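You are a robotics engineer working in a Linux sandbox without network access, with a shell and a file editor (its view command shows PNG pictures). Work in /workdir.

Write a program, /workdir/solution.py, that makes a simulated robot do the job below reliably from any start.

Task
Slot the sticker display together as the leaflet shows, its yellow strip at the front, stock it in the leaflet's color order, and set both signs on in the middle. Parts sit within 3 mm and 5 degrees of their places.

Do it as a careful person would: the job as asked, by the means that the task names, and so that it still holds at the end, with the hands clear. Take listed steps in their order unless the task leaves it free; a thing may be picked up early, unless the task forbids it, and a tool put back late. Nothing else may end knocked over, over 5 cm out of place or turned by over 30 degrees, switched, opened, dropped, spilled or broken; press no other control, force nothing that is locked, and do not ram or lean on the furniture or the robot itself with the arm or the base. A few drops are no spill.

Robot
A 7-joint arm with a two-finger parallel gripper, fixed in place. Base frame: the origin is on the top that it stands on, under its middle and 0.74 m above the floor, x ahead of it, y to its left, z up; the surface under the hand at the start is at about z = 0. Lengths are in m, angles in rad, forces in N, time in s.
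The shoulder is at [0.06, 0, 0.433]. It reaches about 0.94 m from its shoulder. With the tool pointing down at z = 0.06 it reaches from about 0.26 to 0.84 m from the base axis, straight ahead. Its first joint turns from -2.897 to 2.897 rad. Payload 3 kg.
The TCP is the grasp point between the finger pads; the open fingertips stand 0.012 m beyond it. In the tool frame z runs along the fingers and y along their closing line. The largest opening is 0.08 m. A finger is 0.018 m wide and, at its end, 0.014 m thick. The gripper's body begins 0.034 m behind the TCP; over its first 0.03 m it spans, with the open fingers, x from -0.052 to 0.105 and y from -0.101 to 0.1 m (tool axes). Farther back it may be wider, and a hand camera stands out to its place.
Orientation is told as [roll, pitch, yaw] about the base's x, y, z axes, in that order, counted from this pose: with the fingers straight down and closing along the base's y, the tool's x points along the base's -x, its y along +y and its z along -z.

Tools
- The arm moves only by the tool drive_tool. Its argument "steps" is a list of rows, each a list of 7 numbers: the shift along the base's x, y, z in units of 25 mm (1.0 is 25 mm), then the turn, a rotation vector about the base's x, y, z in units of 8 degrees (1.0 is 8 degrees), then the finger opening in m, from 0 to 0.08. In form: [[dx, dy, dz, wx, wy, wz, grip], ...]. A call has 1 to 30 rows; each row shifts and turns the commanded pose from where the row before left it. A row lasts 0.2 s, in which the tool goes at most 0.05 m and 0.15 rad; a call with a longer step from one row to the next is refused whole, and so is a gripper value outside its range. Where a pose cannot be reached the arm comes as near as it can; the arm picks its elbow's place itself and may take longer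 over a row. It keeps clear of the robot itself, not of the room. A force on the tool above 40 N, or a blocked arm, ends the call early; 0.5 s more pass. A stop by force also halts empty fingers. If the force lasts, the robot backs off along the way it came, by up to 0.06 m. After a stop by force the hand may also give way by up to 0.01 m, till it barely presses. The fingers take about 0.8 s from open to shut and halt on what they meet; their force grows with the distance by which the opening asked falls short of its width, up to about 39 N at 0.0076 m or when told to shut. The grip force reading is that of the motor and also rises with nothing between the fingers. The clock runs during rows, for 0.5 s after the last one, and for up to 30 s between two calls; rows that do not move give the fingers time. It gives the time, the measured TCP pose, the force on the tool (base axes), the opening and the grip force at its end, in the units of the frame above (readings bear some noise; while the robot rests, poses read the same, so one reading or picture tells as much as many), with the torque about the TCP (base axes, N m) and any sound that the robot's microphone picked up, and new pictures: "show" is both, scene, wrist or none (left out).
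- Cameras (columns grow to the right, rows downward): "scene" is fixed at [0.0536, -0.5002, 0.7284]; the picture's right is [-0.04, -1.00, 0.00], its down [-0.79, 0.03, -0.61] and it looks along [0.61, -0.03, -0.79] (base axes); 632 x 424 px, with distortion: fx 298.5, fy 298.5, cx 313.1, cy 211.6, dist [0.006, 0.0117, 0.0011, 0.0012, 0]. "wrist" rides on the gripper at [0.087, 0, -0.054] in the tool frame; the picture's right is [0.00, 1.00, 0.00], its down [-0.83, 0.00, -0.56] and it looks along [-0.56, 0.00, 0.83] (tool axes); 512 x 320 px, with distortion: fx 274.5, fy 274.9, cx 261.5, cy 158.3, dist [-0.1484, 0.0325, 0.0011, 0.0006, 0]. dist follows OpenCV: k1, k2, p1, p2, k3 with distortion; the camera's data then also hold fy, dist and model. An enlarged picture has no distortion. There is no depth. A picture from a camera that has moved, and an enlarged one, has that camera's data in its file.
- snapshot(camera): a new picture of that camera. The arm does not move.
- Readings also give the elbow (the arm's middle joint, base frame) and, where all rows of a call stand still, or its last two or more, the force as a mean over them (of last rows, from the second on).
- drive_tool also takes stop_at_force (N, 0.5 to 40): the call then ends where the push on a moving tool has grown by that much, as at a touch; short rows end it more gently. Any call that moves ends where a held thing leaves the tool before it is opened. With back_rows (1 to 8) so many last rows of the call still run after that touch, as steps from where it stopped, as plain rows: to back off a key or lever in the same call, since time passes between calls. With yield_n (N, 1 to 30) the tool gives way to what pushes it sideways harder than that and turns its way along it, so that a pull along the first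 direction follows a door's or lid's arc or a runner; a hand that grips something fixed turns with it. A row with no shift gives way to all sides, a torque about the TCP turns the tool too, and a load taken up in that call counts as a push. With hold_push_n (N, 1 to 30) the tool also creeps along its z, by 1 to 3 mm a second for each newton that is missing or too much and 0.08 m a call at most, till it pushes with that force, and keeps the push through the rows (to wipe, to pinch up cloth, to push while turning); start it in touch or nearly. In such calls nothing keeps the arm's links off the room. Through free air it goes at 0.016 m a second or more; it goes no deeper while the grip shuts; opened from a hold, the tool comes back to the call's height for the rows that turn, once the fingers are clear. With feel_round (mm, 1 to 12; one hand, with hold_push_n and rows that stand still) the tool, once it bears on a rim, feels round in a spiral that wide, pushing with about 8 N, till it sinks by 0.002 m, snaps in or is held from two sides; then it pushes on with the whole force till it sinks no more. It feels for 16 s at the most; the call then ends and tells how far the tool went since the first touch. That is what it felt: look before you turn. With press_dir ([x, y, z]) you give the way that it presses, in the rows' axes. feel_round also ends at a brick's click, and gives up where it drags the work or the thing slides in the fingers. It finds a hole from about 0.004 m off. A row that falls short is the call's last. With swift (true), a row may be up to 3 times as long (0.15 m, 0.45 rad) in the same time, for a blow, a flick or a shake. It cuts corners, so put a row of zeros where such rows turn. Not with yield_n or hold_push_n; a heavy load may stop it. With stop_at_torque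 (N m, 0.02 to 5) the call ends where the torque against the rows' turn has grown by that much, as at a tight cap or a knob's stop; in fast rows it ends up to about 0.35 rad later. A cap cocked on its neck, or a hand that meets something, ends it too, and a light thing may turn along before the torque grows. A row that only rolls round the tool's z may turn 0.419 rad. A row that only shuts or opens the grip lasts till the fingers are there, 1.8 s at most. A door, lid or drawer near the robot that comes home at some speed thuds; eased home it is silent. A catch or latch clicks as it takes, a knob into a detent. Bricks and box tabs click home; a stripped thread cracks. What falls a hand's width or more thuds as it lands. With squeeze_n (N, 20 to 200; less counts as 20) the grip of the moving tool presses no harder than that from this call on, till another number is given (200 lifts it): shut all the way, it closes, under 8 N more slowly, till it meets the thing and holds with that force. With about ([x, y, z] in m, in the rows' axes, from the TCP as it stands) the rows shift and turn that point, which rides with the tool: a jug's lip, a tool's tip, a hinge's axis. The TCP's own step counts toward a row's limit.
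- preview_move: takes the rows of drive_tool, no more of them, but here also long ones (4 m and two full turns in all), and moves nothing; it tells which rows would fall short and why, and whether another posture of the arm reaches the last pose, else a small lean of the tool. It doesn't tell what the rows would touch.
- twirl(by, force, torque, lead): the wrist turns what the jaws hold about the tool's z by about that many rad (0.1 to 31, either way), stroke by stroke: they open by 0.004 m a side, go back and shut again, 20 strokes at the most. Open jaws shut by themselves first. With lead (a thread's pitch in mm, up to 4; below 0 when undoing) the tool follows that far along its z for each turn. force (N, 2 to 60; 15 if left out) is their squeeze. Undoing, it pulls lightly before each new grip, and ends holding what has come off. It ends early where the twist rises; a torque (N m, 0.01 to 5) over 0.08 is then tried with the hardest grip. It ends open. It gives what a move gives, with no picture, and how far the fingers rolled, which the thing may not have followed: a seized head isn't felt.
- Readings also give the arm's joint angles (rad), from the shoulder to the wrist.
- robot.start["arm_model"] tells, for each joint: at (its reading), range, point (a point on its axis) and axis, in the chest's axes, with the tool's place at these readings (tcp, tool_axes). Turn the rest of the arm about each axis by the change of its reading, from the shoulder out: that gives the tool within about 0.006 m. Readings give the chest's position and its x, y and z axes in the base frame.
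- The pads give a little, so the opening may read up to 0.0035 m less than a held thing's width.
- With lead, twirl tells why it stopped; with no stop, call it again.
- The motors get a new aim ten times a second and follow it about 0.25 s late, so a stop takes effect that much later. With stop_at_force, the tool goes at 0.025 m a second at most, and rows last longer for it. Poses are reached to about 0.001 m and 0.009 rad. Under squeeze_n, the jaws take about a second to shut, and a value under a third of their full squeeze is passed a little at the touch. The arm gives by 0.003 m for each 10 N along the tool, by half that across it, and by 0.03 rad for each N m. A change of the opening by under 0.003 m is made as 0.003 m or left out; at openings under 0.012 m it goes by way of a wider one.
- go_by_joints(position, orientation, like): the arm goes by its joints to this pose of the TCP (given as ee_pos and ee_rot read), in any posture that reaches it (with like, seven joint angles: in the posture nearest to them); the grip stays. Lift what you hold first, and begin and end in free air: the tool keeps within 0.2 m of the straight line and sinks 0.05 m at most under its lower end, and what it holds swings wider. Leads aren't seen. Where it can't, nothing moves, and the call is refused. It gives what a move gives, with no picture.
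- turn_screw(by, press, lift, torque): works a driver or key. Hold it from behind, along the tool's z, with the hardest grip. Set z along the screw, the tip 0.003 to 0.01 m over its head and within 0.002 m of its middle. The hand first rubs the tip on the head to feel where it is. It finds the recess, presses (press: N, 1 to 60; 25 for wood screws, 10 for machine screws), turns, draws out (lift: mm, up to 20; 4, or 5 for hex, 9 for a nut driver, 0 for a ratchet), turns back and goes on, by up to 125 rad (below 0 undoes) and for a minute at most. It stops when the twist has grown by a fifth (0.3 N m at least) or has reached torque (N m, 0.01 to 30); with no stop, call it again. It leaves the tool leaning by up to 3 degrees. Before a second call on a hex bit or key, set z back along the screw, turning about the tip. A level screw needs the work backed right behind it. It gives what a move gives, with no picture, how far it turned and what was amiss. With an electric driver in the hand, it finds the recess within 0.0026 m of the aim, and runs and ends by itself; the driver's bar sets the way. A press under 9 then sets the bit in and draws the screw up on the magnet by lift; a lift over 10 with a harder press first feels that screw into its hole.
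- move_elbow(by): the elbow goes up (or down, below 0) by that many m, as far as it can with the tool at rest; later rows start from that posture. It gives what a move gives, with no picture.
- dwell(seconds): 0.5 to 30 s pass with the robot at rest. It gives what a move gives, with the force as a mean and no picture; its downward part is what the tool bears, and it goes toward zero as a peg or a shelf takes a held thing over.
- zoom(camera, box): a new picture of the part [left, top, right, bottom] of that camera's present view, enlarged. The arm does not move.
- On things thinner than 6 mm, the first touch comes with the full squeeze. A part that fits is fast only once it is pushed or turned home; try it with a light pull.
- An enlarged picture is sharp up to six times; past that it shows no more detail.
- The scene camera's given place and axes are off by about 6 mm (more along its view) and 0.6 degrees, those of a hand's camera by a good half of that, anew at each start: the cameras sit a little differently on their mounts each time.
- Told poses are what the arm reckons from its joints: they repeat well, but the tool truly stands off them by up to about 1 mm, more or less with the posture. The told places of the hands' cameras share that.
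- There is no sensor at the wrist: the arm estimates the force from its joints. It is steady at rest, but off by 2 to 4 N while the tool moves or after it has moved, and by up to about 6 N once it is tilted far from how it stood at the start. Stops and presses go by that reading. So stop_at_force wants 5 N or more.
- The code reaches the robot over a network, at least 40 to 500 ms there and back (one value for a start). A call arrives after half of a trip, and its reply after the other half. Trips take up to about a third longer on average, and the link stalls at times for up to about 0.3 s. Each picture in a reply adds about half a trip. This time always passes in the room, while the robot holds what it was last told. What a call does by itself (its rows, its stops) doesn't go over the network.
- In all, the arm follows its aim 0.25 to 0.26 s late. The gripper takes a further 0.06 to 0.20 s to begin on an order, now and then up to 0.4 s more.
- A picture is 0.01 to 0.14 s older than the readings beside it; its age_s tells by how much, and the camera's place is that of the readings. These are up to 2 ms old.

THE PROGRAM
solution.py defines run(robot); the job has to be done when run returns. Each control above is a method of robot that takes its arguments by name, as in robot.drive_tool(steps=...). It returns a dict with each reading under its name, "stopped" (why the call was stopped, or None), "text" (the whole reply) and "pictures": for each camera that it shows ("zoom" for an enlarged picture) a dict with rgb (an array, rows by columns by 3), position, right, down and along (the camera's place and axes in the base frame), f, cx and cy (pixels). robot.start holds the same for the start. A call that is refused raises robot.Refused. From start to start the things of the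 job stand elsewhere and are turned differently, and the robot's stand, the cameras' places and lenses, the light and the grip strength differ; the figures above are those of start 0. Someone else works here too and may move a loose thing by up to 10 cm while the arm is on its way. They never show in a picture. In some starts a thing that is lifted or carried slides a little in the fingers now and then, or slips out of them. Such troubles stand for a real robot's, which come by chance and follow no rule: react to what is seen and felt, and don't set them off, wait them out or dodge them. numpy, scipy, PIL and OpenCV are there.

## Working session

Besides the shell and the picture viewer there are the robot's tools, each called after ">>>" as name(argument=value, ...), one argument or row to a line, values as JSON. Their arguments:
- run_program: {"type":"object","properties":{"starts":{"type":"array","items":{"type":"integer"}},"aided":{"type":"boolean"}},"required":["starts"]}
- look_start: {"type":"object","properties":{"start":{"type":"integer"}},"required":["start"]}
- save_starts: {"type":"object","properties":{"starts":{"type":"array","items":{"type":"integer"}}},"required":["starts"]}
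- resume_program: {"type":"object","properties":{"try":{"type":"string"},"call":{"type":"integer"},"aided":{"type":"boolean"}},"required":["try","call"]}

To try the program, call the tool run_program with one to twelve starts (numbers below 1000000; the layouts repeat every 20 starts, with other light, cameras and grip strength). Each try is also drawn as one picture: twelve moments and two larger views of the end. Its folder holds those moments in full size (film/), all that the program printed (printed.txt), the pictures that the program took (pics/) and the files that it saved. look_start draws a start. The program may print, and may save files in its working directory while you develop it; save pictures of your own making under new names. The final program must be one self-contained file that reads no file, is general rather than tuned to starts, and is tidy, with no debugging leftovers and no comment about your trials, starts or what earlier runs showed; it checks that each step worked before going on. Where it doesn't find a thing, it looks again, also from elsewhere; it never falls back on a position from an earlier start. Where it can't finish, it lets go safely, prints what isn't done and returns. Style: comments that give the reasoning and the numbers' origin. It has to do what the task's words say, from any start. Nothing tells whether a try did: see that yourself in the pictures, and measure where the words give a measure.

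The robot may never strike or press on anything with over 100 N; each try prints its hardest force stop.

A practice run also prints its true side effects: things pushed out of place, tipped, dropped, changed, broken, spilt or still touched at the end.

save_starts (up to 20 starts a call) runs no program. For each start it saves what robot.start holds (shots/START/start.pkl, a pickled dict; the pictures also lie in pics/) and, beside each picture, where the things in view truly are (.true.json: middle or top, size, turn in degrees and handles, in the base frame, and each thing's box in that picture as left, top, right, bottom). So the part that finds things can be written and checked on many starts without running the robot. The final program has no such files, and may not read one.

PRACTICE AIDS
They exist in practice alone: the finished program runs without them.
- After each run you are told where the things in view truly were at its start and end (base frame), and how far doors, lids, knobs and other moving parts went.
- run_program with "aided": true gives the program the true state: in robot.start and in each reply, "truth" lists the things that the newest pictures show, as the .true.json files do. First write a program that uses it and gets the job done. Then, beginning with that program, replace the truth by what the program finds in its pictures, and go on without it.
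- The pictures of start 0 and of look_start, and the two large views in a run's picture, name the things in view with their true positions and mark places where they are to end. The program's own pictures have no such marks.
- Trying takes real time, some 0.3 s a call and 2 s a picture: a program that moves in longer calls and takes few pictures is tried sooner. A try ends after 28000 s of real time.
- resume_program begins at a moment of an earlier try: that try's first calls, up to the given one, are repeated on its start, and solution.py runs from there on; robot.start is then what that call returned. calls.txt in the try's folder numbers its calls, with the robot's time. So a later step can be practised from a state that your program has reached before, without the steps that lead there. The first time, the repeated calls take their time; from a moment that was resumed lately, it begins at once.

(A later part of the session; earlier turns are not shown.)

```bash
cd /workdir; cat src/45_parts.py src/55_plans.py
```

```text
# ----------------------------------------------------------------------------
# The parts: where each goes, how it may be gripped, and the way in
# ----------------------------------------------------------------------------

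class Grasp(collections.namedtuple("Grasp", "tool width cost roll face interim", defaults=[0.0, None, False])):
    """The tool's pose in the part's frame, once the fingers are shut.

    roll (rad, about the tool's x): the hand comes down leaning to one side, and the pads tip the part
    over by that much as they close. face: of a plate that is held by its edges, the normal toward the hand.
    interim: it is so far off the middle that the part would swivel between the pads as it is pushed home.
    """

    def leaving(self, pose):
        """The shift that takes the open fingertips off the edges of a plate at this pose."""
        return np.eye(4) if self.face is None else frame(0.015 * pose[:3, :3] @ self.face)

    def over(self, pose, back=0.0):
        """The tool as it is about to grip the part at this pose, or so far back: as straight up as the gripped faces allow."""
        across = (pose @ self.tool)[:3, 1]
        return shift(*back * unit(EZ - across[2] * across)) @ pose @ self.tool @ turn(EX, self.roll)

    @property
    def feel(self):
        """On a plate's edges every millimetre of the pads counts, so the fingertips feel for the floor, from this far up."""
        return 0.0 if self.face is None else 0.003

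    @property
    def gap(self):
        """Wide enough to clear the part. Under 12 mm the fingers would swing wider on their way."""
        return max(self.width + 0.006, 0.0122)

    @property
    def entry_gap(self):
        return self.gap + 2.5 * TIP * abs(np.tan(self.roll))


class Way(collections.namedtuple("Way", "points rims nudges")):
    """How a part comes down to a place, in mm from there and in the display's axes.

    points: x, y, z and maybe a tilt about x (degrees). They keep it off what is beside it for as long as can be.
    rims: the heights at which it may land on something. nudges: the shifts to try then, each both ways.
    """

    def frames(self, touched=()):
        """The ends of the rows, from 2 mm over the last touch. The arm stops 0.25 s late and gives by 1 mm for 2.6 N, so near
        a rim, at the bottom and where it has touched before, it goes 1.3 mm a row: that keeps a touch near 10 N."""
        points = np.array([(*point, 0)[:4] for point in self.points[::-1]], float)
        heights = [*points[:, 2], *(rim + 1.8 - 1.3 * k for rim in (*self.rims, 0, *touched) for k in range(6))]
        z = np.unique(np.minimum(heights, min(touched, default=np.inf) + 1.8))[::-1]
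        x, y, _, tilt = (np.interp(z, points[:, 2], column) for column in points.T)
        return twist(np.c_[x * MM, y * MM, z * MM, np.outer(tilt * DEG, EX)])


STRAIGHT_DOWN = Way([(0, 0, 8)], (5, -5), ())     # onto the mat, from 7 mm too early to 10 mm too late
INTO_HOLDER = Way([(0, 0, 15)], [10], np.outer((1.2, 2.4, 3.6, 4.8), EY))     # it has 1.8 mm to spare


def grasps_at(spot, closing, width, angles=(0,), ahead=0, cost=0.0, inward=-EZ):
    """Grasps from above (or along inward), swung by these angles (degrees) about the closing line, with
    the camera on either side. The TCP lies at the spot (mm), or so far from it toward the camera."""
    grasps = []
    for angle, y in itertools.product(angles, (closing, -closing)):
        z = apply(turn(closing, angle * DEG), inward)
        x = np.cross(y, z)
        grasps.append(Grasp(frame((spot + ahead * x) * MM, np.transpose([x, y, z])), width * MM, cost))
    return grasps


def box_grasps():
    """Across each pair of faces and from all round, so that a box that lies can be fetched and stood up.
    With the TCP 4.5 mm under its top, the fingertips just clear the rail behind a pocket. Over its broad
    face the TCP stays 1.5 mm outside, or leaning fingertips would reach the table."""
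    grasps, half = [], np.array([23, 8.5, 32])
    for closing, outward, inset in itertools.product(np.eye(3), itertools.product((-1, 0, 1), repeat=3), (4.5, 1)):
        outward = np.array(outward)
        spot = 32 * EZ + outward * (half - [inset, -1.5, inset])
        if outward.any() and not outward @ closing and (inset > 1 or not outward[1]) and (outward[1] or not closing[2]):
            # Whatever leaves less of the pads on the box costs.
            cost = 0.5 * (inset == 1) + 0.1 * (abs(outward).sum() > 1) + 0.8 * abs(outward[1]) + 0.3 * closing[2]
            grasps += grasps_at(spot, closing, 2 * half @ closing, range(-45, 46, 15), cost=cost, inward=-unit(outward))
    return grasps


def dip(angle):
    """How far (mm) the fingertips' lowest corner is under the TCP, with the hand swung by so many degrees."""
    return 12 * np.cos(angle * DEG) + 9 * abs(np.sin(angle * DEG))


def clear_of(shape, grasps):
    """Those grasps that keep the hand's body off the part."""
    return [grasp for grasp in grasps
            if distances_to_blocks(apply(inverse(grasp.tool), shape.skin), hand_blocks(grasp.width)[8:]).min() > 0.003]


def along_top(shape, height, width, offsets, angles=(0,), ahead=0):
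    """Grasps across a part's top edge, the fingertips as deep as with the upright TCP at this height."""
    return clear_of(shape, [grasp for x, angle in itertools.product(offsets, angles) for grasp in grasps_at(
        x * EX + (height - 12 + dip(angle)) * EZ, EY, width, [angle], ahead, abs(x) / 50)])


def by_corners(shape, offset, width):
    """Grasps at 45 degrees on a plate's top corners. They serve both when it is upright and when it stands on an end."""
    return [grasp._replace(interim=True)
            for end in (-1, 1) for grasp in along_top(shape, shape.size[2] / MM - 2, width, [end * offset], [end * 45])]


def by_edges(shape, spots, closing, width, angles=(0, -25, 25, -45, 45), tipped=0.0):
    """Grasps for a part that has fallen on its face (its top tipped down by so many degrees more), at these x and z:
    the fingertips 15 mm deep, or 0.8 mm off the floor. The angles count toward the part's top, or else toward its right
    end. Swung by 45 degrees one way as it picks and the other way as it puts, the hand turns the part by a right angle."""
    grasps, thickness = [], shape.size[1] / MM
    for face, (x, z), angle in itertools.product((EY, -EY), spots, angles):
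        spot, up = x * EX + z * EZ, face * np.cos(tipped * DEG) - EZ * np.sin(tipped * DEG)
        cost = 0.5 + np.linalg.norm(spot - shape.middle / MM) / 100
        spot += up * ((shape.vertices / MM - spot) @ up).min() + up * (max(0.8, thickness - 15) + dip(angle))
        grasps += [grasp._replace(face=up if thickness < 15 else None) for grasp in grasps_at(
            spot, unit(closing - (closing @ up) * up), width, [angle * np.cross(closing, face).sum()], cost=cost, inward=-up)]
    return clear_of(shape, grasps)


def rough_grasps(part, floor, alley):
    """For a part that leans on something, or lies askew in an alley where the hand only fits lengthwise:
    level grasps across it, wherever it is narrow enough. It would swing from one far off its middle,
    and creep out of one where it tapers."""
    points, grasps = apply(part.pose, part.shape.skin) / MM, []
    for along in [*part.level_axes, np.cross(EZ, alley)]:
        closing, stations = np.cross(EZ, along), points @ along
        for station, angle in itertools.product(np.arange(stations.min() + 9, stations.max() - 8, 12), (0, -25, 25)):
            slab = points[abs(stations - station) < 9]      # as wide as a finger
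            top = slab[:, 2].max()
            slab = slab[slab[:, 2] > top - 25]
            sides = slab[np.argsort(slab @ closing)[[0, -1]]]
            tips = min(sides[:, 2].min() - 4, top - 15)
            spot = station * along + (sides @ closing).mean() * closing + (max(tips, floor / MM + 0.8) + dip(angle)) * EZ
            halves = np.array_split(slab[np.argsort(slab @ along)] @ closing, 2)
            cost = abs(station - stations.mean()) / 50 + abs(np.ptp(halves[0]) - np.ptp(halves[1])) / 9
            grasps += [grasp._replace(tool=inverse(part.pose) @ grasp.tool, face=part.pose[2, :3] if tips < floor / MM else None)
                       for grasp in grasps_at(spot, closing, np.ptp(sides @ closing), [angle], cost=cost) if grasp.gap < OPEN]
    return clear_of(part.shape, grasps)


def stance(shape, turned):
    """The shape so turned, with its middle above the origin and its underside at zero."""
    return shift(*-apply(turned, shape.middle)[:2], -apply(turned, shape.vertices)[:, 2].min()) @ turned


UPRIGHT = np.eye(4)
ON_FACE, ON_END = ([turn(axis, np.pi / 2), turn(-axis, np.pi / 2)] for axis in (EX, EY))


class Part(Thing):
    """A piece of the kit.

    place: where it ends, in the display's frame (mm). turns: the ways round that it may sit there (degrees).
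    holder: what it first stands in. firm: whether it bears the gripper's full squeeze.
    """

    def __init__(self, name, shape, grasps, place=None, way=None, turns=(0, 180), holder=None, firm=False):
        super().__init__(name, shape)
        self.grasps, self.place, self.way, self.turns, self.firm = grasps, place, way, turns, firm
        self.holder = holder and Thing("holder", holder)
        self.falls = [ON_FACE[0], ON_END[0]]    # how else it may come to rest, but for what looks alike
        self.rests = [UPRIGHT, *ON_FACE]        # how it may be set down on its way
        self.prop_lean = None   # degrees; if given, it may be stood on end in a holder, where it leans twice as much
        self.may_lie = False    # whether to reckon with those falls
        self.twin = None        # turns it into a pose that only its print, notches or holes tell from its own
        self.holes = None       # a shape of those holes alone
        self.bother = 3         # what it costs, in carries, to move it out of the way
        self.carrier = None     # the rail that a sign sits on
        self.in_doubt = False   # whether it needs a close look before it is gripped
        self.shut_in = False    # whether it must be moved before the frame is built
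        self.placed = False
        self.last_seen = None   # where it was when it was lost from sight

    @property
    def upright(self):
        return self.pose[2, 2] > 0.99

    @property
    def level_axes(self):
        return unit(self.pose[:3, :3].T * [1, 1, 0])[abs(self.pose[2, :3]) < 0.7]

    @property
    def stances(self):
        return [stance(self.shape, turned) for turned in [UPRIGHT] + self.falls * self.may_lie]

    def turned_over(self, axis, angle):
        return frame(self.shape.middle) @ turn(axis, angle * DEG) @ frame(-self.shape.middle)


NUDGES = (0.6 * EY, 0.6 * EX, 1.2 * EY, 1.2 * EX)


def step(name, tier):
    """One that has fallen on its face is stood on its end first, and from there laid on its holes."""
    height = RISE * (tier + 1)
    shape, offsets = step_shape(height), (0, -15, 15, -30, 30, -45, 45)
    grasps = along_top(shape, height - 3, 23.7, offsets, (-45, *range(-40, 41, 10), 45))
    # Between the robot's slab and the leaflet, a step may leave the hand no room unless that leans aside.
    grasps += [grasp._replace(roll=roll * DEG, cost=grasp.cost + 1 + abs(roll) / 10) for roll in (-20, -12, 12, 20)
               for grasp in along_top(shape, height - 3, 23.7, (0, -20, 20, -40, 40), range(-30, 31, 15))]
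    grasps += by_edges(shape, [(x, height / 2) for x in (0, -25, 25, -45, 45, -63, 63)], EZ, height)
    way = Way([(0, 3 * tier, RISE + 4), (0, 3 * tier, PEG_HEIGHT + 5), (0, 0, PEG_HEIGHT + 3)], [PEG_HEIGHT], NUDGES)
    part = Part(name, shape, grasps, (0, PEG_Y[tier], 0), way, firm=True)
    part.rests += ON_END
    if not tier:        # it is square in section
        part.twin, part.holes = part.turned_over(EX, 90), step_shape(height, holes_only=True)
    return part


def side(name, hand):
    """It is gripped in its tall half, as low as the hand's body allows over the top. A push on its far end
    would swivel it between the pads, so it dips its back corner into the slot first (by 2.5 mm, at 3 degrees),
    and the slot then guides the rest."""
    shape, grasps = side_shape(), grasps_at(22 * EX + 76 * EZ, EY, 6)
    # If it has fallen on its face, it is taken between its bottom edge and the flat top of one of its lower two stairs,
    # and stood on its back edge. From there it is taken across its faces.
    grasps += by_edges(shape, [(-45, 15)], EZ, 30) + by_edges(shape, [(-20, 27)], EZ, 54)
    grasps += clear_of(shape, grasps_at(np.array([-6, 0, 46]), EY, 6, (-25, -45, -65), cost=1))
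    way = Way([(3 * hand, -1.5, SLOT_DEPTH + 2 * RISE + 6, -3), (3 * hand, -1.5, 16, -3), (0, -1.5, 14, -3),
               (0, -1.5, 8.5, -3), (0, 0.3, 6.5, -3), (0, 0.3, 3)], (SLOT_DEPTH + 2.5, 5),
              (0.6 * EX, 1.2 * EX, 1.2 * EY, 1.8 * EX))
    part = Part(name, shape, grasps, (hand * SIDE_X, 0, -SLOT_DEPTH), way, [90], holder_shape(70), True)
    part.falls = [*ON_FACE, ON_END[0]]
    part.rests = [UPRIGHT, *part.falls]
    return part


def rail(name, tier):
    """The fingertips stay over its holder (10 mm high). Off the middle, the camera sees its near end.
    One that has fallen on its face is stood on its end in a holder, and taken from there by its upper corner."""
    height, grip = (46, 42) if tier == 3 else (22, 24)
    shape = rail_shape(height)
    grasps = (along_top(shape, grip, 5, (0, -20, 20, -40, 40), range(-30, 31, 10), ahead=12)
              + by_corners(shape, 72, 5)
              + by_edges(shape, [(x, height / 2) for x in (0, -30, 30, -58, 58, -80, 80, -89, 89)], EZ, height))
    part = Part(name, shape, grasps, (0, RAIL_Y[tier], min(tier, 2) * RISE),
                Way([(0, 0, height + 4)], (height, height / 2), NUDGES), holder=holder_shape(118), firm=True)
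    part.twin, part.prop_lean = part.turned_over(EY, 180), 5
    return part


def frame_parts():
    """In the leaflet's order."""
    return [step("low step", 0), step("high step", 1), side("left side", -1), side("right side", 1),
            *map(rail, ("front rail", "middle rail", "rear rail", "back panel"), range(4))]


def sign(name, shape, grasps, place, way, tipped):
    """One that has fallen rests on its foot and its top edge, so it is turned by more than a right angle."""
    part = Part(name, shape, grasps, place, way)
    part.rests = [UPRIGHT, turn(EX, (90 + tipped) * DEG), turn(-EX, (90 + tipped) * DEG)]
    part.falls = part.rests[1:2]
    return part


def signs():
    # The small sign is gripped by its ends: across it, the hand's body would meet the back panel.
    shape, swings, nudges = sign_shape("red", 10, 36, 31, (22.5, 10, 10)), range(-40, 41, 20), np.outer((0.5, 1, 1.5, 2), EY)
    grasps = (grasps_at(31 * EZ, EX, 36, swings) + grasps_at(35 * EZ, EX, 36, swings, cost=0.3)
              + grasps_at(35 * EZ, EY, 3, swings, cost=0.3) + by_edges(shape, [(0, 22)], EX, 36, (0, 25, 47, 50), 8.2))
    small = sign("small sign", shape, grasps, (0, RAIL_Y[0], 22 - 10), Way([(0, 0, 13)], [10], nudges), 8.2)
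    # If the header has fallen, it is stood up as a rail is.
    shape = sign_shape("amber", 16, 130, 81, (53, 94, 30))
    grasps = (along_top(shape, 76, 3, (0, -20, 20), range(-30, 31, 10)) + by_corners(shape, 48, 3)
              + by_edges(shape, [(x, 50) for x in (-30, 30, -52, 52)], EZ, 62, tipped=2.4)
              + by_edges(shape, [(0, 8)], EX, 30, (0, -25, 25, 35), 2.4))
    way = Way([(0, 2, 38), (0, 2, 21), (0, 0, 19)], [16], nudges)
    header = sign("header sign", shape, grasps, (0, RAIL_Y[3], 94 - 16), way, 2.4)
    header.prop_lean = 10
    return small, header


def boxes():
    grasps = box_grasps()
    stock = {colour: Part(colour + " box", box_shape(colour), grasps) for colour in BOX_COLOURS}
    for box in stock.values():
        box.may_lie, box.twin, box.bother = True, box.turned_over(EY, 180), 1.5
        box.rests += ON_END
    return stock


def assign(box, row, column):
    """Gives a box its place. Rows count from the front and columns from the left; a row is stocked from the right."""
    # A row has 5 mm to spare, and most of that is kept for the last box to go in. A sign's foot reaches
    # 1.6 mm into the middle of the front pocket and of the back one, so those rows stand off it.
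    box.place = ((column - 1) * BOX_PITCH + (0.2, 0.8, 0.4)[column], (RAIL_Y[row] + RAIL_Y[row + 1]) / 2 + 0.6 * (1 - row), row * RISE)
    # It passes its neighbour's top at 64 mm, the side and the rail behind it at 46, the rail before it at 22.
    x, y = -2.5 * (column > 0), -1.5 + 0.6 * (row == 2)
    inward = EX if column == 0 else -EX
    box.way = Way([(-2.5, y, 68), (-2.5, y, 53), (x, y, 50), (x, y, 32), (x, 0, 28), (x, 0, 15), (0, 0, 10)],
                  (46, 22), (inward, EY, 2 * inward))
    return box


# ----------------------------------------------------------------------------
# Planning: a chain of carries takes a part from stop to stop, till it is in its place
# ----------------------------------------------------------------------------

PICK, PUT = 0, 1
LEAST_ROOM = (0.0015, 0.0005)   # for the hand as it picks a part, and as it puts one: then the part guides it
MOST_LEAN = 52 * DEG
CARRY_PRICE = 3.0               # on a scale where the hand's leaning by one radian costs 1

# A stop has a price for setting the part down there, and one for leaving it there. Its kind is "home" (the part's
# place in the display), "mat", "holder" (on end in one) or "dump" (on the mat, but tilted as it was found).
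Stop = collections.namedtuple("Stop", "pose price end_price kind", defaults=["mat"])
# The hands are the tool poses and openings that the carry needs room for; blockers are the loose things in that room.
Carry = collections.namedtuple("Carry", "part grasp opening stop price hands blockers")


class Chains:
    """The prices of picking and of putting a part, at each stop and with each grasp. Stop 0 is where it is.
    They start out hopeful, and only those on the cheapest chain are checked, over and over, till that one stands."""

    def __init__(self, bench, part, grasps, stops, loose):
        self.bench, self.part, self.kinematics = bench, part, bench.arm.chain
        self.stops = [Stop(part.pose, np.inf, np.inf)] + stops
        self.grasps, self.obstacles = grasps, Obstacles(bench.things(part))
        self.tolls = np.array([CARRY_PRICE * thing.bother if thing in loose else np.inf for thing in self.obstacles.things])
        poses, stop_prices, self.end_prices, kinds = map(np.array, zip(*self.stops))
        floors = np.minimum(lowest(poses, part.shape.corners[None, [0, -1]])[:, 0], bench.level)
        self.prices = np.stack([self.hopeful_prices(grasp, poses, floors) for grasp in self.grasps], -1)
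        self.prices[PUT] += stop_prices[:, None] + 3 * CARRY_PRICE * np.outer(kinds == "home", [g.interim for g in grasps])
        self.within_reach, self.checks, self.rooms = set(), {}, {}
        if part is bench.held:
            self.prices[PICK, 0], self.rooms[PICK, 0, 0] = 0, np.full(len(self.tolls), Obstacles.FAR)

    def hopeful_prices(self, grasp, poses, floors):
        """Leaning costs, and so do a wrist near its stop, a long turn of it, and the likes of what went wrong before."""
        tools = poses @ np.array([grasp.tool @ turn(EX, grasp.roll), grasp.tool])[:, None]
        lean, wrist = lean_of(tools), self.kinematics.wrist_turn(tools)
        prices = lean + 0.02 * (wrist - self.kinematics.middle[6]) ** 2
        prices[PICK] += CARRY_PRICE + grasp.cost
        prices[PICK, 0] += 0.05 * abs(wrist[PICK, 0] - self.kinematics.wrist_turn(self.bench.arm.pose))
        prices[PUT] += 0.05 * abs(wrist[PUT] - wrist[PICK, 0])
        for mishap in self.bench.mishaps:       # alike means within 15 mm and 20 degrees
            prices += 1.5 * np.exp(-(((tools - mishap) / [0.5, 0.5, 0.5, 0.015]) ** 2).sum((-2, -1)))
        return np.where((lean < MOST_LEAN) & (lowest(tools, hand_blocks(grasp.gap)).min(-1) > floors), prices, np.inf)

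    def tool(self, kind, s, g):
        return self.grasps[g].over(self.stops[s].pose) if kind == PICK else self.stops[s].pose @ self.grasps[g].tool

    def hands(self, kind, s, g):
        """The tool poses and openings on the way to a stop and from it, the lowest first."""
        grasp, tool = self.grasps[g], self.tool(kind, s, g)
        if kind == PICK:
            near = grasp.over(self.stops[s].pose, 0.02)
            way = [shift(z=grasp.feel) @ tool, between(tool, near, 0.5), near]
            return [(T, grasp.entry_gap) for T in way + self.bench.column(near, 0.08)]
        # Shut, the pads may overhang the part and land on the one beside it.
        off = grasp.leaving(self.stops[s].pose) @ tool
        return ([(T, grasp.gap) for T in [tool, off] + self.bench.column(off, 0.1)]
                + [(T, grasp.width - 0.002) for T in [tool] + self.bench.column(tool, 0.02)])

    def check_reach(self, kind, s):
        """The first 15 mm up must go without a change of lean: the part may still be in its holder."""
        hopefuls = np.nonzero(np.isfinite(self.prices[kind, s]))[0]
        poses = [T for g in hopefuls for tool in [self.tool(kind, s, g)]
                 for T in (tool, shift(z=0.015) @ tool, self.kinematics.eased(shift(z=0.12) @ tool))]
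        self.prices[kind, s, hopefuls[~self.kinematics.solve(poses)[1].reshape(-1, 3).all(1)]] = np.inf
        self.within_reach.add((kind, s))

    def check(self, kind, s, g):
        """Raises a price to the true one. It pauses at each rise, as the link may then be of no more interest."""
        if (kind, s) not in self.within_reach:
            self.check_reach(kind, s)
        hands, rooms = self.hands(kind, s, g), np.full(len(self.tolls), Obstacles.FAR)
        if np.isinf(self.prices[kind, s, g]) or self.bench.headroom(*hands[0]) < LEAST_ROOM[PUT]:
            self.prices[kind, s, g] = np.inf
            yield True
        for tool, gap in hands:
            clear = rooms >= LEAST_ROOM[kind]
            rooms = np.minimum(rooms, self.obstacles.from_hand(tool, gap))
            if toll := self.tolls[clear & (rooms < LEAST_ROOM[kind])].sum():
                self.prices[kind, s, g] += toll
                yield True
        # Tight room costs, and so does an arm that is folded to its limit.
        self.prices[kind, s, g] += (max(0, (1, 0.5)[kind] - rooms[rooms >= LEAST_ROOM[kind]].min() / 0.008)
                                    + 5 * apart(hands[0][0], self.kinematics.eased(hands[0][0]))[1])
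        self.rooms[kind, s, g] = rooms

    def cheapest(self):
        """The picks and puts of the cheapest chain of up to four carries, by the prices so far."""
        to_go = self.end_prices
        for _ in range(4):
            onward = self.prices[PUT] + to_go[:, None]
            totals = self.prices[PICK] + onward.min(0)
            to_go, before = np.minimum(to_go, totals.min(1)), to_go
            if (to_go == before).all():
                break
        chain, s = [], 0
        while to_go[s] < self.end_prices[s]:
            g = totals[s].argmin()
            chain += [(PICK, s, g), (PUT, s := onward[:, g].argmin(), g)]
        return chain

    def first_carry(self):
        """The first carry of the cheapest chain that stands the checks; or None."""
        for _ in range(4000):       # some twenty seconds' worth
            chain = self.cheapest()
            unchecked = [link for link in chain if link not in self.rooms]
            if not unchecked:
                return self.carry(*chain[:2]) if chain else None
            for link in unchecked:
                if next(self.checks.setdefault(link, self.check(*link)), False):
                    break
        return None

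    def carry(self, pick, put):
        grasp, tool = self.grasps[pick[2]], self.tool(*pick)
        # Room to spare goes into a wider opening, unless that takes a finger down to the floor.
        spare = min(self.rooms[pick].min() - 0.002, self.bench.headroom(tool, grasp.entry_gap) / (abs(tool[2, 1]) + 0.01))
        blocked = (self.rooms[pick] < LEAST_ROOM[PICK]) | (self.rooms[put] < LEAST_ROOM[PUT])
        return Carry(self.part, grasp, min(OPEN, grasp.entry_gap + np.clip(spare, 0, 0.012)), self.stops[put[1]],
                     self.prices[pick] + self.prices[put], self.hands(*pick) + self.hands(*put),
                     list(itertools.compress(self.obstacles.things, blocked)))
```

```bash
cd /workdir; cat src/50_bench.py
```

```text
# ----------------------------------------------------------------------------
# The bench: what is known to be where, and moving and looking without touching it
# ----------------------------------------------------------------------------

WHOLE = (0, 0, 512, 320)          # the hand camera's whole picture,
PAST_FINGERS = (64, 0, 448, 240)  # and the part that the fingers leave free
CLOSE_UP = (128, 40, 384, 200)
# A find's merit is its colours' agreement plus the share of its edges found, so 2 at best.
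SURE, GOOD, LIKELY, POOR = 1.3, 1.1, 0.9, 0.65
# The median colours of the mat, the base and the leaflet, in the palette's terms.
USUAL = {"mat": (63, 80, 103), "wood": (170, 134, 90), "white": (147, 147, 140)}


def within(centre, radius, floor):
    """That floor, cut down to a disc."""
    return lambda points: np.where(np.linalg.norm((points - centre)[..., :2], axis=-1) < radius, floor(points), np.nan)


class BareMat:
    """A map of where the mat has been seen bare. The signs' stands are known by this alone."""
    CELL = 0.005

    def __init__(self, mat):
        self.mat = mat
        self.corner = mat.shape.corners[0, :2] + self.CELL / 2
        self.votes = np.zeros(np.round(mat.shape.size[:2] / self.CELL).astype(int))

    def points(self, cells):
        return apply(self.mat.pose, np.c_[self.corner + self.CELL * cells, np.zeros(len(cells))])

    def cells(self, points):
        cells = np.round((apply(inverse(self.mat.pose), points)[..., :2] - self.corner) / self.CELL).astype(int)
        return tuple(np.moveaxis(np.clip(cells, 0, np.array(self.votes.shape) - 1), -1, 0))

    def add(self, view, things):
        cells = np.argwhere(np.isfinite(self.votes))
        pixels = view.project(self.points(cells))
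        shown = view.shows(pixels, 2)
        x, y = pixels[shown].astype(int).T
        hidden = np.any([np.isfinite(view.shadow(thing)[y // 2, x // 2]) for thing in things + [view.hand]], axis=0)
        self.votes[tuple(cells[shown].T)] += (2 * view.likeness("mat")[y, x] - 1) * ~hidden

    def free_poses(self, shape, resting, things, appeal):
        """For every 30 degrees, the four best poses in this stance on bare mat. Each comes with its
        merit: its room (m) plus the appeal of its spot."""
        free = self.votes > 0
        free[[0, -1]] = free[:, [0, -1]] = False
        for thing in things:
            free[self.cells(apply(thing.pose, thing.shape.skin))] = False
        distance = distance_transform_edt(free) * self.CELL
        spots = self.points(2 * np.argwhere(free[::2, ::2]))
        body = np.r_[shape.corners, shape.corners[0] + shape.size * scatter(30, 3)]
        poses = []
        for yaw in range(0, 360, 30):
            turned = turn(EZ, yaw * DEG) @ resting
            room = distance[self.cells(spots[:, None] + apply(turned, body))].min(1)
            merit = np.where(room > 0.009, np.minimum(room, 0.04) + appeal(spots), -np.inf)
            for _ in range(4):
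                if np.isfinite(merit.max(initial=-np.inf)):
                    spot = spots[merit.argmax()]
                    poses.append((frame(spot) @ turned, merit.max()))
                    merit[np.linalg.norm(spots - spot, axis=1) < 0.08] = -np.inf
        return poses


class Obstacles:
    """The skins of some things, as one cloud of points."""
    FAR = 0.02

    def __init__(self, things):
        skins = [apply(thing.pose, thing.shape.skin) for thing in things]
        self.things, self.points = things, np.concatenate(skins)
        self.owners = np.repeat(np.arange(len(things)), [len(skin) for skin in skins])

    def distances(self, pose, blocks):
        """How far each thing is from these blocks, given in this frame. FAR stands for more."""
        points = apply(inverse(pose), self.points)
        near = ((points > blocks[:, 0].min(0) - self.FAR) & (points < blocks[:, 1].max(0) + self.FAR)).all(1)
        distances = np.full(len(self.things), self.FAR)
        np.minimum.at(distances, self.owners[near], distances_to_blocks(points[near], blocks))
        return distances

    def from_hand(self, tool, gap):
        """How far each thing is from the hand and the wrist. The arm keeps its wrist off its own pedestal, the first thing."""
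        distances = self.distances(tool, hand_blocks(gap))
        gaps = distances_to_wrist(self.points, tool)
        near = (gaps < self.FAR) & (self.owners > 0)
        np.minimum.at(distances, self.owners[near], gaps[near])
        return distances


class Bench:
    def __init__(self, robot):
        self.robot, self.arm = robot, Arm(robot)
        self.camera = Camera()
        self.mount = inverse(self.arm.pose) @ View(robot.start["pictures"]["wrist"], self.camera).told
        self.sightings = []       # pairs of the tool's and the camera's told poses
        self.base, self.leaflet = Thing("base", base_shape()), Thing("leaflet", leaflet_shape())
        self.mat, self.table = Thing("mat", mat_shape()), Thing("table", table_shape())
        self.pedestal = Thing("pedestal", pedestal_shape(), np.eye(4))
        self.parts, self.holders = [], []
        self.level = MAT_HEIGHT * MM      # the mat's top
        self.bare = BareMat(self.mat)
        self.held, self.held_by, self.held_gap, self.taken_from = None, None, 0.0, None
        self.grasp = None         # the tool's pose in the held part's frame
        self.mishaps = []         # tool poses at which a step went wrong
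        self.unseen = 0.305       # how high a thing may be that stands unseen: at first, a leaning A3 sheet

    def things(self, *but):
        return [t for t in [self.pedestal, self.base, self.leaflet] + self.holders + self.parts
                if t.pose is not None and t not in but]

    def backdrop(self, *but):
        return self.things(*but) + [self.table] * (self.table.pose is not None)

    @property
    def ceiling(self):
        """The hand travels above all that is loose."""
        return max([self.unseen] + [part.top + 0.02 for part in self.parts
                                    if not (part.pose is None or part.placed or part is self.held)])

    @property
    def facing(self):
        """The heading of the display's x, in degrees; a look from its front goes 90 more."""
        return heading(self.base.pose[:3, 0]) / DEG

    def on_mat(self, points, margin=0.0):
        return (abs(apply(inverse(self.mat.pose), points)[..., :2]) < self.mat.shape.size[:2] / 2 + margin).all(-1)

    # ---- clearances

    def headroom(self, tool, gap):
        """How far the hand is above the mat or the table. All but the fingers are known less well, by 4 mm."""
        corners = apply(tool, [corners_of(*block) for block in hand_blocks(gap)])
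        floor = 0.0 if self.mat.pose is None else self.level - MAT_HEIGHT * MM * ~self.on_mat(corners, 0.01)
        return ((corners[..., 2] - floor).min(1) - 0.004 * (np.arange(len(corners)) >= 8)).min()

    def is_free(self, tool, obstacles):
        """Whether the hand and its load have 15 mm all round at this pose."""
        rooms = obstacles.from_hand(tool, max(self.arm.gap, self.arm.grip))
        if self.held:
            rooms = np.r_[rooms, obstacles.distances(tool @ inverse(self.grasp), self.held.shape.corners[None, [0, -1]])]
        return rooms.min() > 0.015

    def underside(self, tool):
        """The height of the lowest point of the hand or its load."""
        heights = lowest(tool, hand_blocks(OPEN))
        if self.held:
            heights = np.r_[heights, lowest(tool @ inverse(self.grasp), self.held.shape.corners[None, [0, -1]])]
        return heights.min()

    def aloft(self, tool, extra=0.0):
        """This pose, raised if need be till the hand and its load are above the ceiling."""
        for _ in range(2):
            tool = self.arm.chain.eased(shift(z=max(0, self.ceiling + extra - self.underside(tool))) @ tool)
        return tool

    def column(self, tool, height):
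        """Poses on the way straight up from this one. Any lean sets in so slowly that the ends of a load stay off the floor."""
        return [self.arm.chain.eased(shift(z=z) @ tool, (z - 0.01) / 0.1)
                for z in np.linspace(0, height, 2 + int(height / 0.02))[1:]]

    # ---- moving

    def lowered(self, poses, obstacles, first, last):
        """A way across that has been let down as far as there is room, so that a load that slips has no far fall.
        It rises and falls only once, and keeps above the first and the last height at its ends."""
        heights = []
        for tool in poses:
            drop, most = 0.0, self.underside(tool) - self.level - 0.028     # the signs' stands are 20 mm high
            while drop < most and self.is_free(shift(z=-min(drop + 0.012, most)) @ tool, obstacles):
                drop = min(drop + 0.012, most)
            heights.append(tool[2, 3] - drop)
        heights = maximum_filter1d([first, *heights, last], 3)[1:-1]
        heights = np.minimum(np.maximum.accumulate(heights), np.maximum.accumulate(heights[::-1])[::-1])
        return [self.arm.chain.eased(shift(z=z - tool[2, 3]) @ tool) for z, tool in zip(heights, poses)]

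    def route(self, goal):
        """A path through free air: up, across and down. None if there is none."""
        arm, obstacles = self.arm, Obstacles(self.things(self.held))
        for extra, detour in itertools.product((0, 0.04, 0.09, 0.2), (False, True)):
            up, over = self.aloft(arm.pose, extra), self.aloft(goal, extra)
            across = arm.chain.swing(up, over, 0.02)
            if detour:      # by way of an easy pose: upright, at middle reach
                middle = across[len(across) // 2]
                via = tool_pose(0.55 * unit(middle[:3, 3] * [1, 1, 0]) + middle[2, 3] * EZ, yaw=yaw_of(middle))
                across = arm.chain.swing(up, via, 0.02) + arm.chain.swing(via, over, 0.02)
            across = [self.aloft(T) for T in across]
            if not all(self.is_free(T, obstacles) for T in across if min(apart(T, up)[0], apart(T, over)[0]) > 0.03):
                continue
            ways = [[up] + across]
            if self.held and all(part.pose is not None for part in self.parts):
                ways.insert(0, self.lowered(ways[0], obstacles, arm.pose[2, 3], goal[2, 3]))
            for way in ways:
                if arm.chain.solve(way + [goal], 0.03)[1].all():
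                    rise, fall = (self.column(end, (top - end)[2, 3]) for end, top in ((arm.pose, way[0]), (goal, way[-1])))
                    return rise + way[1:] + fall[::-1] + [goal]
        return None

    def move(self, path, **options):
        """Follows a path that should be free."""
        stopped = self.arm.follow(path, **options)
        self.check_hold()
        distance, angle = apart(self.arm.pose, path[-1])
        if distance > 0.004 or angle > 0.04:
            raise Trouble(f"the arm fell {distance / MM:.0f} mm and {angle / DEG:.0f} degrees short ({stopped})")

    def travel(self, goal):
        path = self.route(goal)
        if path is None:
            raise Trouble("there is no free way to where the hand should go")
        self.move(path, pace=0.03 if self.held else 0.045)

    def unwind(self):
        """Row by row, the arm's first and third joints can wind up against each other till one meets its stop.
        High over the middle of its reach there is room to undo that."""
        if abs(self.arm.reading["joint angles"][2]) > 0.9 and not self.held:
            self.arm.follow(self.route(tool_pose((0.55, 0, 0.45))) or [self.arm.pose])
            if self.arm.pose[2, 3] > 0.44:
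                self.arm.unwind()

    def check_hold(self):
        if self.held:
            self.held.pose = self.arm.pose @ inverse(self.grasp)
            if self.arm.gap < 0.5 * self.held_gap:
                self.lose(self.held)
                raise Trouble("it slipped out of the fingers")

    def lose(self, part):
        part.last_seen, part.pose, part.placed = part.middle * [1, 1, 0] + 0.03 * EZ, None, False
        part.may_lie = True
        if part is self.held:
            self.held = None

    # ---- looking

    def snap(self, box=WHOLE):
        picture = self.robot.zoom(camera="wrist", box=list(box))["pictures"]["zoom"]
        view = View(picture, self.camera, Thing("hand", fingers_shape(round(self.arm.gap / MM * 2) / 2)))
        self.sightings.append((self.arm.told, view.told))
        # The hand settles by up to 0.5 mm after a move's last reading; the camera's place is newer.
        view.hand.pose = self.arm.pose = view.told @ inverse(self.mount)
        self.check_hold()
        return view

    def look_at(self, point, azimuth, elevation, distance, box=PAST_FINGERS):
        """A view of a point, from as near the given direction (degrees) as the arm can manage; or None."""
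        # The box's middle lies this far off the optical axis (row 158, 275 px a radian).
        dip = ((box[1] + box[3]) / 2 - 158) / 275
        options = sorted(itertools.product(range(-150, 181, 30), (elevation, 56, 75, 88), (0, 0.08)),
                         key=lambda o: abs(o[0]) + 2 * abs(o[1] - elevation) + 300 * o[2])
        tools = []
        for swerve, steep, farther in options:
            eye = frame(point) @ turn(EZ, (azimuth + swerve + 90) * DEG) @ turn(EX, (90 + steep) * DEG)
            tools.append(eye @ shift(z=-distance - farther) @ turn(EX, dip) @ inverse(self.mount))
        self.unwind()
        obstacles = Obstacles(self.things(self.held))
        for tool, reached in zip(tools, self.arm.chain.solve(tools, 0.15)[1]):
            fit_for_it = reached and np.allclose(tool, self.aloft(tool))
            if fit_for_it and all(self.is_free(T, obstacles) for T in [tool] + self.column(tool, 0.2)):
                if path := self.route(tool):
                    self.arm.follow(path)
                    return self.snap(box)
        return None

    def find_base(self):
        """Looks where the scene camera sees the mat, then all over the arm's reach."""
        scene = View(self.robot.zoom(camera="scene", box=[0, 0, 632, 424])["pictures"]["zoom"], Camera())
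        blue = scene.on_level(np.argwhere(scene.bluest())[:, ::-1], 0.0)
        blue = blue[(abs(np.linalg.norm(blue, axis=1) - 0.6) < 0.35) & (blue[:, 0] > 0.15)]
        spots = [np.median(blue, axis=0)] if len(blue) > 200 else []
        spots += [apply(turn(EZ, angle * DEG), 0.55 * EX) for angle in (0, -30, 30, -60, 60)]
        for spot in spots:
            view = self.look_at(spot, heading(spot) / DEG, 75, 0.5, WHOLE)
            if view and view.bluest().mean() > 0.05:
                self.camera.gain = np.median(view.rgb[view.bluest()], axis=0) / USUAL["mat"]
                # The table and the floor are wooden, too, so the search keeps to the mat.
                sides = ConvexHull(view.on_level(np.argwhere(view.bluest())[:, ::-1], 0.0)[:, :2]).equations
                merit, pose = search(self.base, [view], [], [stance(self.base.shape, np.eye(4))], lambda points: np.where(
                    (points[..., :2] @ sides[:, :2].T + sides[:, 2] < 0).all(-1), 0.008, np.nan), 0.008)
                if merit > SURE:
                    self.base.pose = frame(pose[:3, 3]) @ turn(EZ, heading(pose[:3, 0]))
                    return view
        raise Trouble("the base was not found")

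    def balance(self, views):
        """The three large things serve as a colour chart, but for channels that the camera cuts off."""
        chart = (self.mat, self.base, self.leaflet)
        shown = np.array([np.median(np.concatenate([
            view.rgb[::2, ::2][np.isfinite(view.shadow(thing)) & (view.likeness(thing.shape.colour)[::2, ::2] > 0.5)]
            for view in views]), axis=0) for thing in chart])
        self.camera.gain = np.average(shown / [USUAL[thing.shape.colour] for thing in chart], 0, shown < 245)

    def calibrate(self, views):
        """The base stands still, so views of it from several sides tell how the camera sits on the hand."""
        # The camera's told place is the tool's plus the mount, which turns with the hand, plus up to 1 mm that doesn't.
        tools, eyes = np.transpose(self.sightings, (1, 0, 2, 3))
        system = np.r_[np.c_[np.concatenate(tools[:, :3, :3]), np.tile(np.eye(3), (len(tools), 1))], 0.3 * np.eye(6)[3:]]
        mount, self.arm.offset = np.linalg.lstsq(system, np.r_[(eyes - tools)[:, :3, 3].ravel(), 0, 0, 0], None)[0].reshape(2, 3)
        self.mount = frame(mount, Rotation.from_matrix((inverse(tools) @ eyes)[:, :3, :3]).mean().as_matrix())
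        for view in views:
            view.hand.pose = view.told @ inverse(self.mount)
        loose = [0.004] * 3 + [0.007] * 3       # twice what the robot's maker gives
        spread = [0.01, 0.01, 0.01, 0, 0, 0.03]
        fit([self.base], views, self.things(self.base), self.base.pose, spread, (12, 9, 6, 4, 3), loose)
        share, _ = fit([self.base], views, self.things(self.base), self.base.pose, spread, (14, 9, 5, 3, 2, 2), loose, True)
        if share < 0.6:
            raise Trouble("the views of the base do not agree")
        self.level = self.base.pose[2, 3] - BASE_HEIGHT * MM

    def around(self, x, y, z=0.0):
        return apply(self.base.pose, (x, y, z))

    def sweep(self, turned=0):
        """Views that take in the mat and a margin round it: from the front, and toward both ends."""
        views = []
        for x, azimuth, elevation in ((-0.2, 60, 78), (-0.12, 90, 65), (0.16, 90, 72), (0.27, 0, 62), (0.3, 130, 80)):
            views.append(self.look_at(self.around(x, 0.03), self.facing + azimuth + turned, elevation, 0.44))
        return [view for view in views if view]

    def survey(self):
        views = [self.find_base()] + self.sweep()
        self.calibrate(views)
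        for azimuth in (90, 0, 180, 270):
            views += filter(None, [self.look_at(self.around(0, 0.1), self.facing + azimuth, 56, 0.5, WHOLE)])
            for thing, leaning, lean, slack in ((self.mat, 0, 0, 0.003), (self.leaflet, -30, 0.05, 0.007)):
                if thing.pose is None:
                    merit, pose = search(thing, views, self.things(), [stance(thing.shape, turn(EX, leaning * DEG))],
                                         within(self.base.middle, 0.6, lambda points: self.level - slack / 2), slack, lean)
                    thing.pose = pose if merit > LIKELY else None
            if self.mat.pose is not None and self.leaflet.pose is not None:
                break
        else:
            raise Trouble("the mat or the leaflet was not found")
        self.balance(views)
        self.unseen = 0.135       # the tallest part stands 0.111 m high
        close = [self.look_at(self.base.middle, self.facing + azimuth, elevation, 0.28, WHOLE)
                 for azimuth, elevation in ((90, 50), (0, 80), (-90, 70))]
        views += filter(None, close)
        self.calibrate(views)
        self.mat.pose = self.table.pose = frame([*self.mat.pose[:2, 3], self.level]) @ turn(EZ, heading(self.mat.pose[:3, 0]))
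        return views

    def read_leaflet(self):
        """The colours in the leaflet's view from above: rows from the front, columns from the left."""
        cells = np.array([[PLAN_MIDDLE + PLAN_SCALE * np.array([(column - 1) * BOX_PITCH + dx, 0, (row - 1) * 24.5 + dz])
                           for dx in (-12, -4, 4, 12) for dz in (-2, 2)] for row in range(3) for column in range(3)]) * MM
        azimuth = heading(self.leaflet.pose[:3, 1]) / DEG
        votes = np.zeros((9, 9))
        for swerve, elevation in ((0, 65), (-40, 75), (40, 56), (0, 85)):
            view = self.look_at(apply(self.leaflet.pose, PLAN_MIDDLE * MM), azimuth + swerve, elevation, 0.33, (160, 60, 352, 180))
            if view:
                sheet = Thing("leaflet", self.leaflet.shape, self.leaflet.pose)
                fit([sheet], [view], self.things(self.leaflet), sheet.pose, [0.003] * 3 + [0.005] * 3, (8, 5, 3, 2))
                points = apply(sheet.pose, cells.reshape(-1, 3))
                pixels = view.project(points)
                seen = view.shows(pixels, 1)
                for thing in self.things(self.leaflet):
                    seen &= np.isinf(thing.hit(view.pose[:3, 3], view.rays(pixels)))
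                x, y = np.round(pixels * seen[:, None]).astype(int).T
                votes += np.transpose([(view.likeness(c)[y, x] * seen).reshape(9, -1).mean(1) for c in BOX_COLOURS])
                cell, colour = linear_sum_assignment(-votes)
                # One cell may be hidden: it takes the colour that is left.
                if (votes[cell, colour] > 0.4).sum() >= 8:
                    return np.array(BOX_COLOURS)[colour].reshape(3, 3)
        raise Trouble("the leaflet's colour order could not be read")

    def floor(self, points):
        """The height of what a loose part rests on here: the table, the mat or the base. The leaflet's
        drawings are in the parts' colours, so what seems to be in it or behind it doesn't count."""
        x, y, _ = np.moveaxis(apply(inverse(self.leaflet.pose), points * [1, 1, 0]), -1, 0)
        on_base = (abs(apply(inverse(self.base.pose), points)[..., :2]) < self.base.shape.size[:2] / 2).all(-1)
        height = self.level + MM * (BASE_HEIGHT * on_base - MAT_HEIGHT * ~self.on_mat(points))
        return np.where(self.on_mat(points, 0.2) & ((abs(x) > 0.21) | (y < 0)), height, np.nan)

    def tell_from_twin(self, part, views):
        """Turns a pose into its twin if the views say so. Returns whether they leave no doubt."""
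        if part.twin is None or not part.may_lie:
            return True
        poses, others = np.array([part.pose, part.pose @ part.twin]), self.backdrop(part)
        if part.holes:      # proof is a quarter of their rims
            rims = [np.concatenate([edge_offsets(view, Thing("holes", part.holes, pose), others, 3)[2] for view in views])
                    for pose in poses]
            proofs = np.array([((abs(rim) < 2).sum() + 3) / (len(rim) + 10) for rim in rims]) / 0.25
        else:               # proof is half a box's white ring, or both of a rail's notches
            proofs = sum(Evidence(view, part.shape, others).weigh(poses, 600)[0] for view in views) / (270 * MM ** 2)
        if np.ptp(proofs) > 1:
            part.pose = poses[proofs.argmax()]
        return np.ptp(proofs) > 1

    def haunt(self, part):
        """The floor on which a part is sought: all of it, or that round where it was last seen."""
        return self.floor if part.last_seen is None else within(part.last_seen, 0.25, self.floor)

    def settle(self, part, pose, views):
        """Takes a find in one of the part's stances as its pose."""
        part.pose, part.last_seen = pose, None
        if not (part.carrier and part.upright):     # a stand may raise a sign; else the floor pins the depth
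            part.pose = shift(z=self.floor(part.middle) - part.bottom) @ pose
            fit([part], views, self.backdrop(part), frame(part.middle), [0.004, 0.004, 0, 0, 0, 0.03], (5, 3, 2, 2))

    def seek(self, part, views, least=LIKELY, stances=None):
        """Searches these views for a loose part, and keeps its pose if the find has that much merit."""
        merit, pose = search(part, views, self.backdrop(part), stances or part.stances, self.haunt(part))
        if merit > least:
            self.settle(part, pose, views)
            # From afar, the small sign covers too few pixels to be sure of.
            part.in_doubt = not (self.tell_from_twin(part, views) and part.upright and merit > SURE and part.shape.size[0] > 0.04)
        return merit > least

    def stray_colour(self, part, views):
        """The spots at which these views show the part's colour though no known thing accounts for it."""
        spots = [np.zeros((0, 3))]
        for view in views:
            patch = (Evidence(view, part.shape, self.backdrop()).votes[0] > 0.5).astype(np.uint8)
            pixels = 2 * np.argwhere(cv2.erode(patch, np.ones((5, 5), np.uint8))[::2, ::2])[:, ::-1]
            spots.append(view.on_level(pixels, self.level + 0.02))
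        spots = np.concatenate(spots)
        return spots[np.isfinite(self.haunt(part)(spots))]

    def study(self, part, spot):
        """Looks closely, from three sides, at a part that may lie anyhow near this spot, or lean on something.
        Returns whether it was made out."""
        looks = [self.look_at(spot, heading(spot) / DEG + swerve, 60, 0.28, CLOSE_UP) for swerve in (0, 120, -120)]
        return self.judge(part, spot, [view for view in looks if view])

    def judge(self, part, spot, views):
        """Plain resting is the likeliest, so any other pose has to fit the views clearly better."""
        others, floor = self.backdrop(part), within(spot, 0.1, self.floor)

        def rated(pose):
            return (0, None) if pose is None else (merit_by_view(part, pose, views, others), pose)

        resting, pose = rated(search(part, views, others, part.stances, floor)[1])
        finds = [(GOOD, None)]
        if part.pose is not None and views:
            refine(part, views, others, frame(part.shape.middle), [0.002] * 3 + [0.02] * 3, [0.005] * 3 + [0.1] * 3)
            finds.append(rated(part.pose))
        if max(resting, finds[-1][0]) < 1.65:
            finds.append(rated(search(part, views, others, part.stances, lambda points: floor(points) + 0.03, 0.035, tumbled=True)[1]))
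        merit, part.pose = max(finds, key=lambda find: find[0])
        if resting > max(merit - 0.1, GOOD):
            self.settle(part, pose, views)
        if part.pose is not None:
            self.tell_from_twin(part, views)
        part.in_doubt, part.last_seen = False, part.last_seen if part.pose is None else None
        return part.pose is not None

    def find_parts(self, views):
        """Sure finds come first, and the larger of two look-alikes before the smaller, lest one take the other's place."""
        parts = sorted(self.parts, key=lambda part: -len(part.shape.specks) * part.shape.speck_area)
        for turned in (0, 60):
            views = views if not turned else self.sweep(turned)
            for sure, part in itertools.product((True, False), parts):
                if part.pose is None:
                    self.seek(part, views, *((SURE, part.stances[:1]) if sure else ()))
            for view in views:
                self.bare.add(view, self.things())
            if all(part.pose is not None for part in parts):
                break
        for part in parts:
            if part.holder and part.pose is not None:
                part.holder.pose = frame([*part.pose[:2, 3], self.level]) @ turn(EZ, heading(part.pose[:3, 0]))
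                self.holders.append(part.holder)
```

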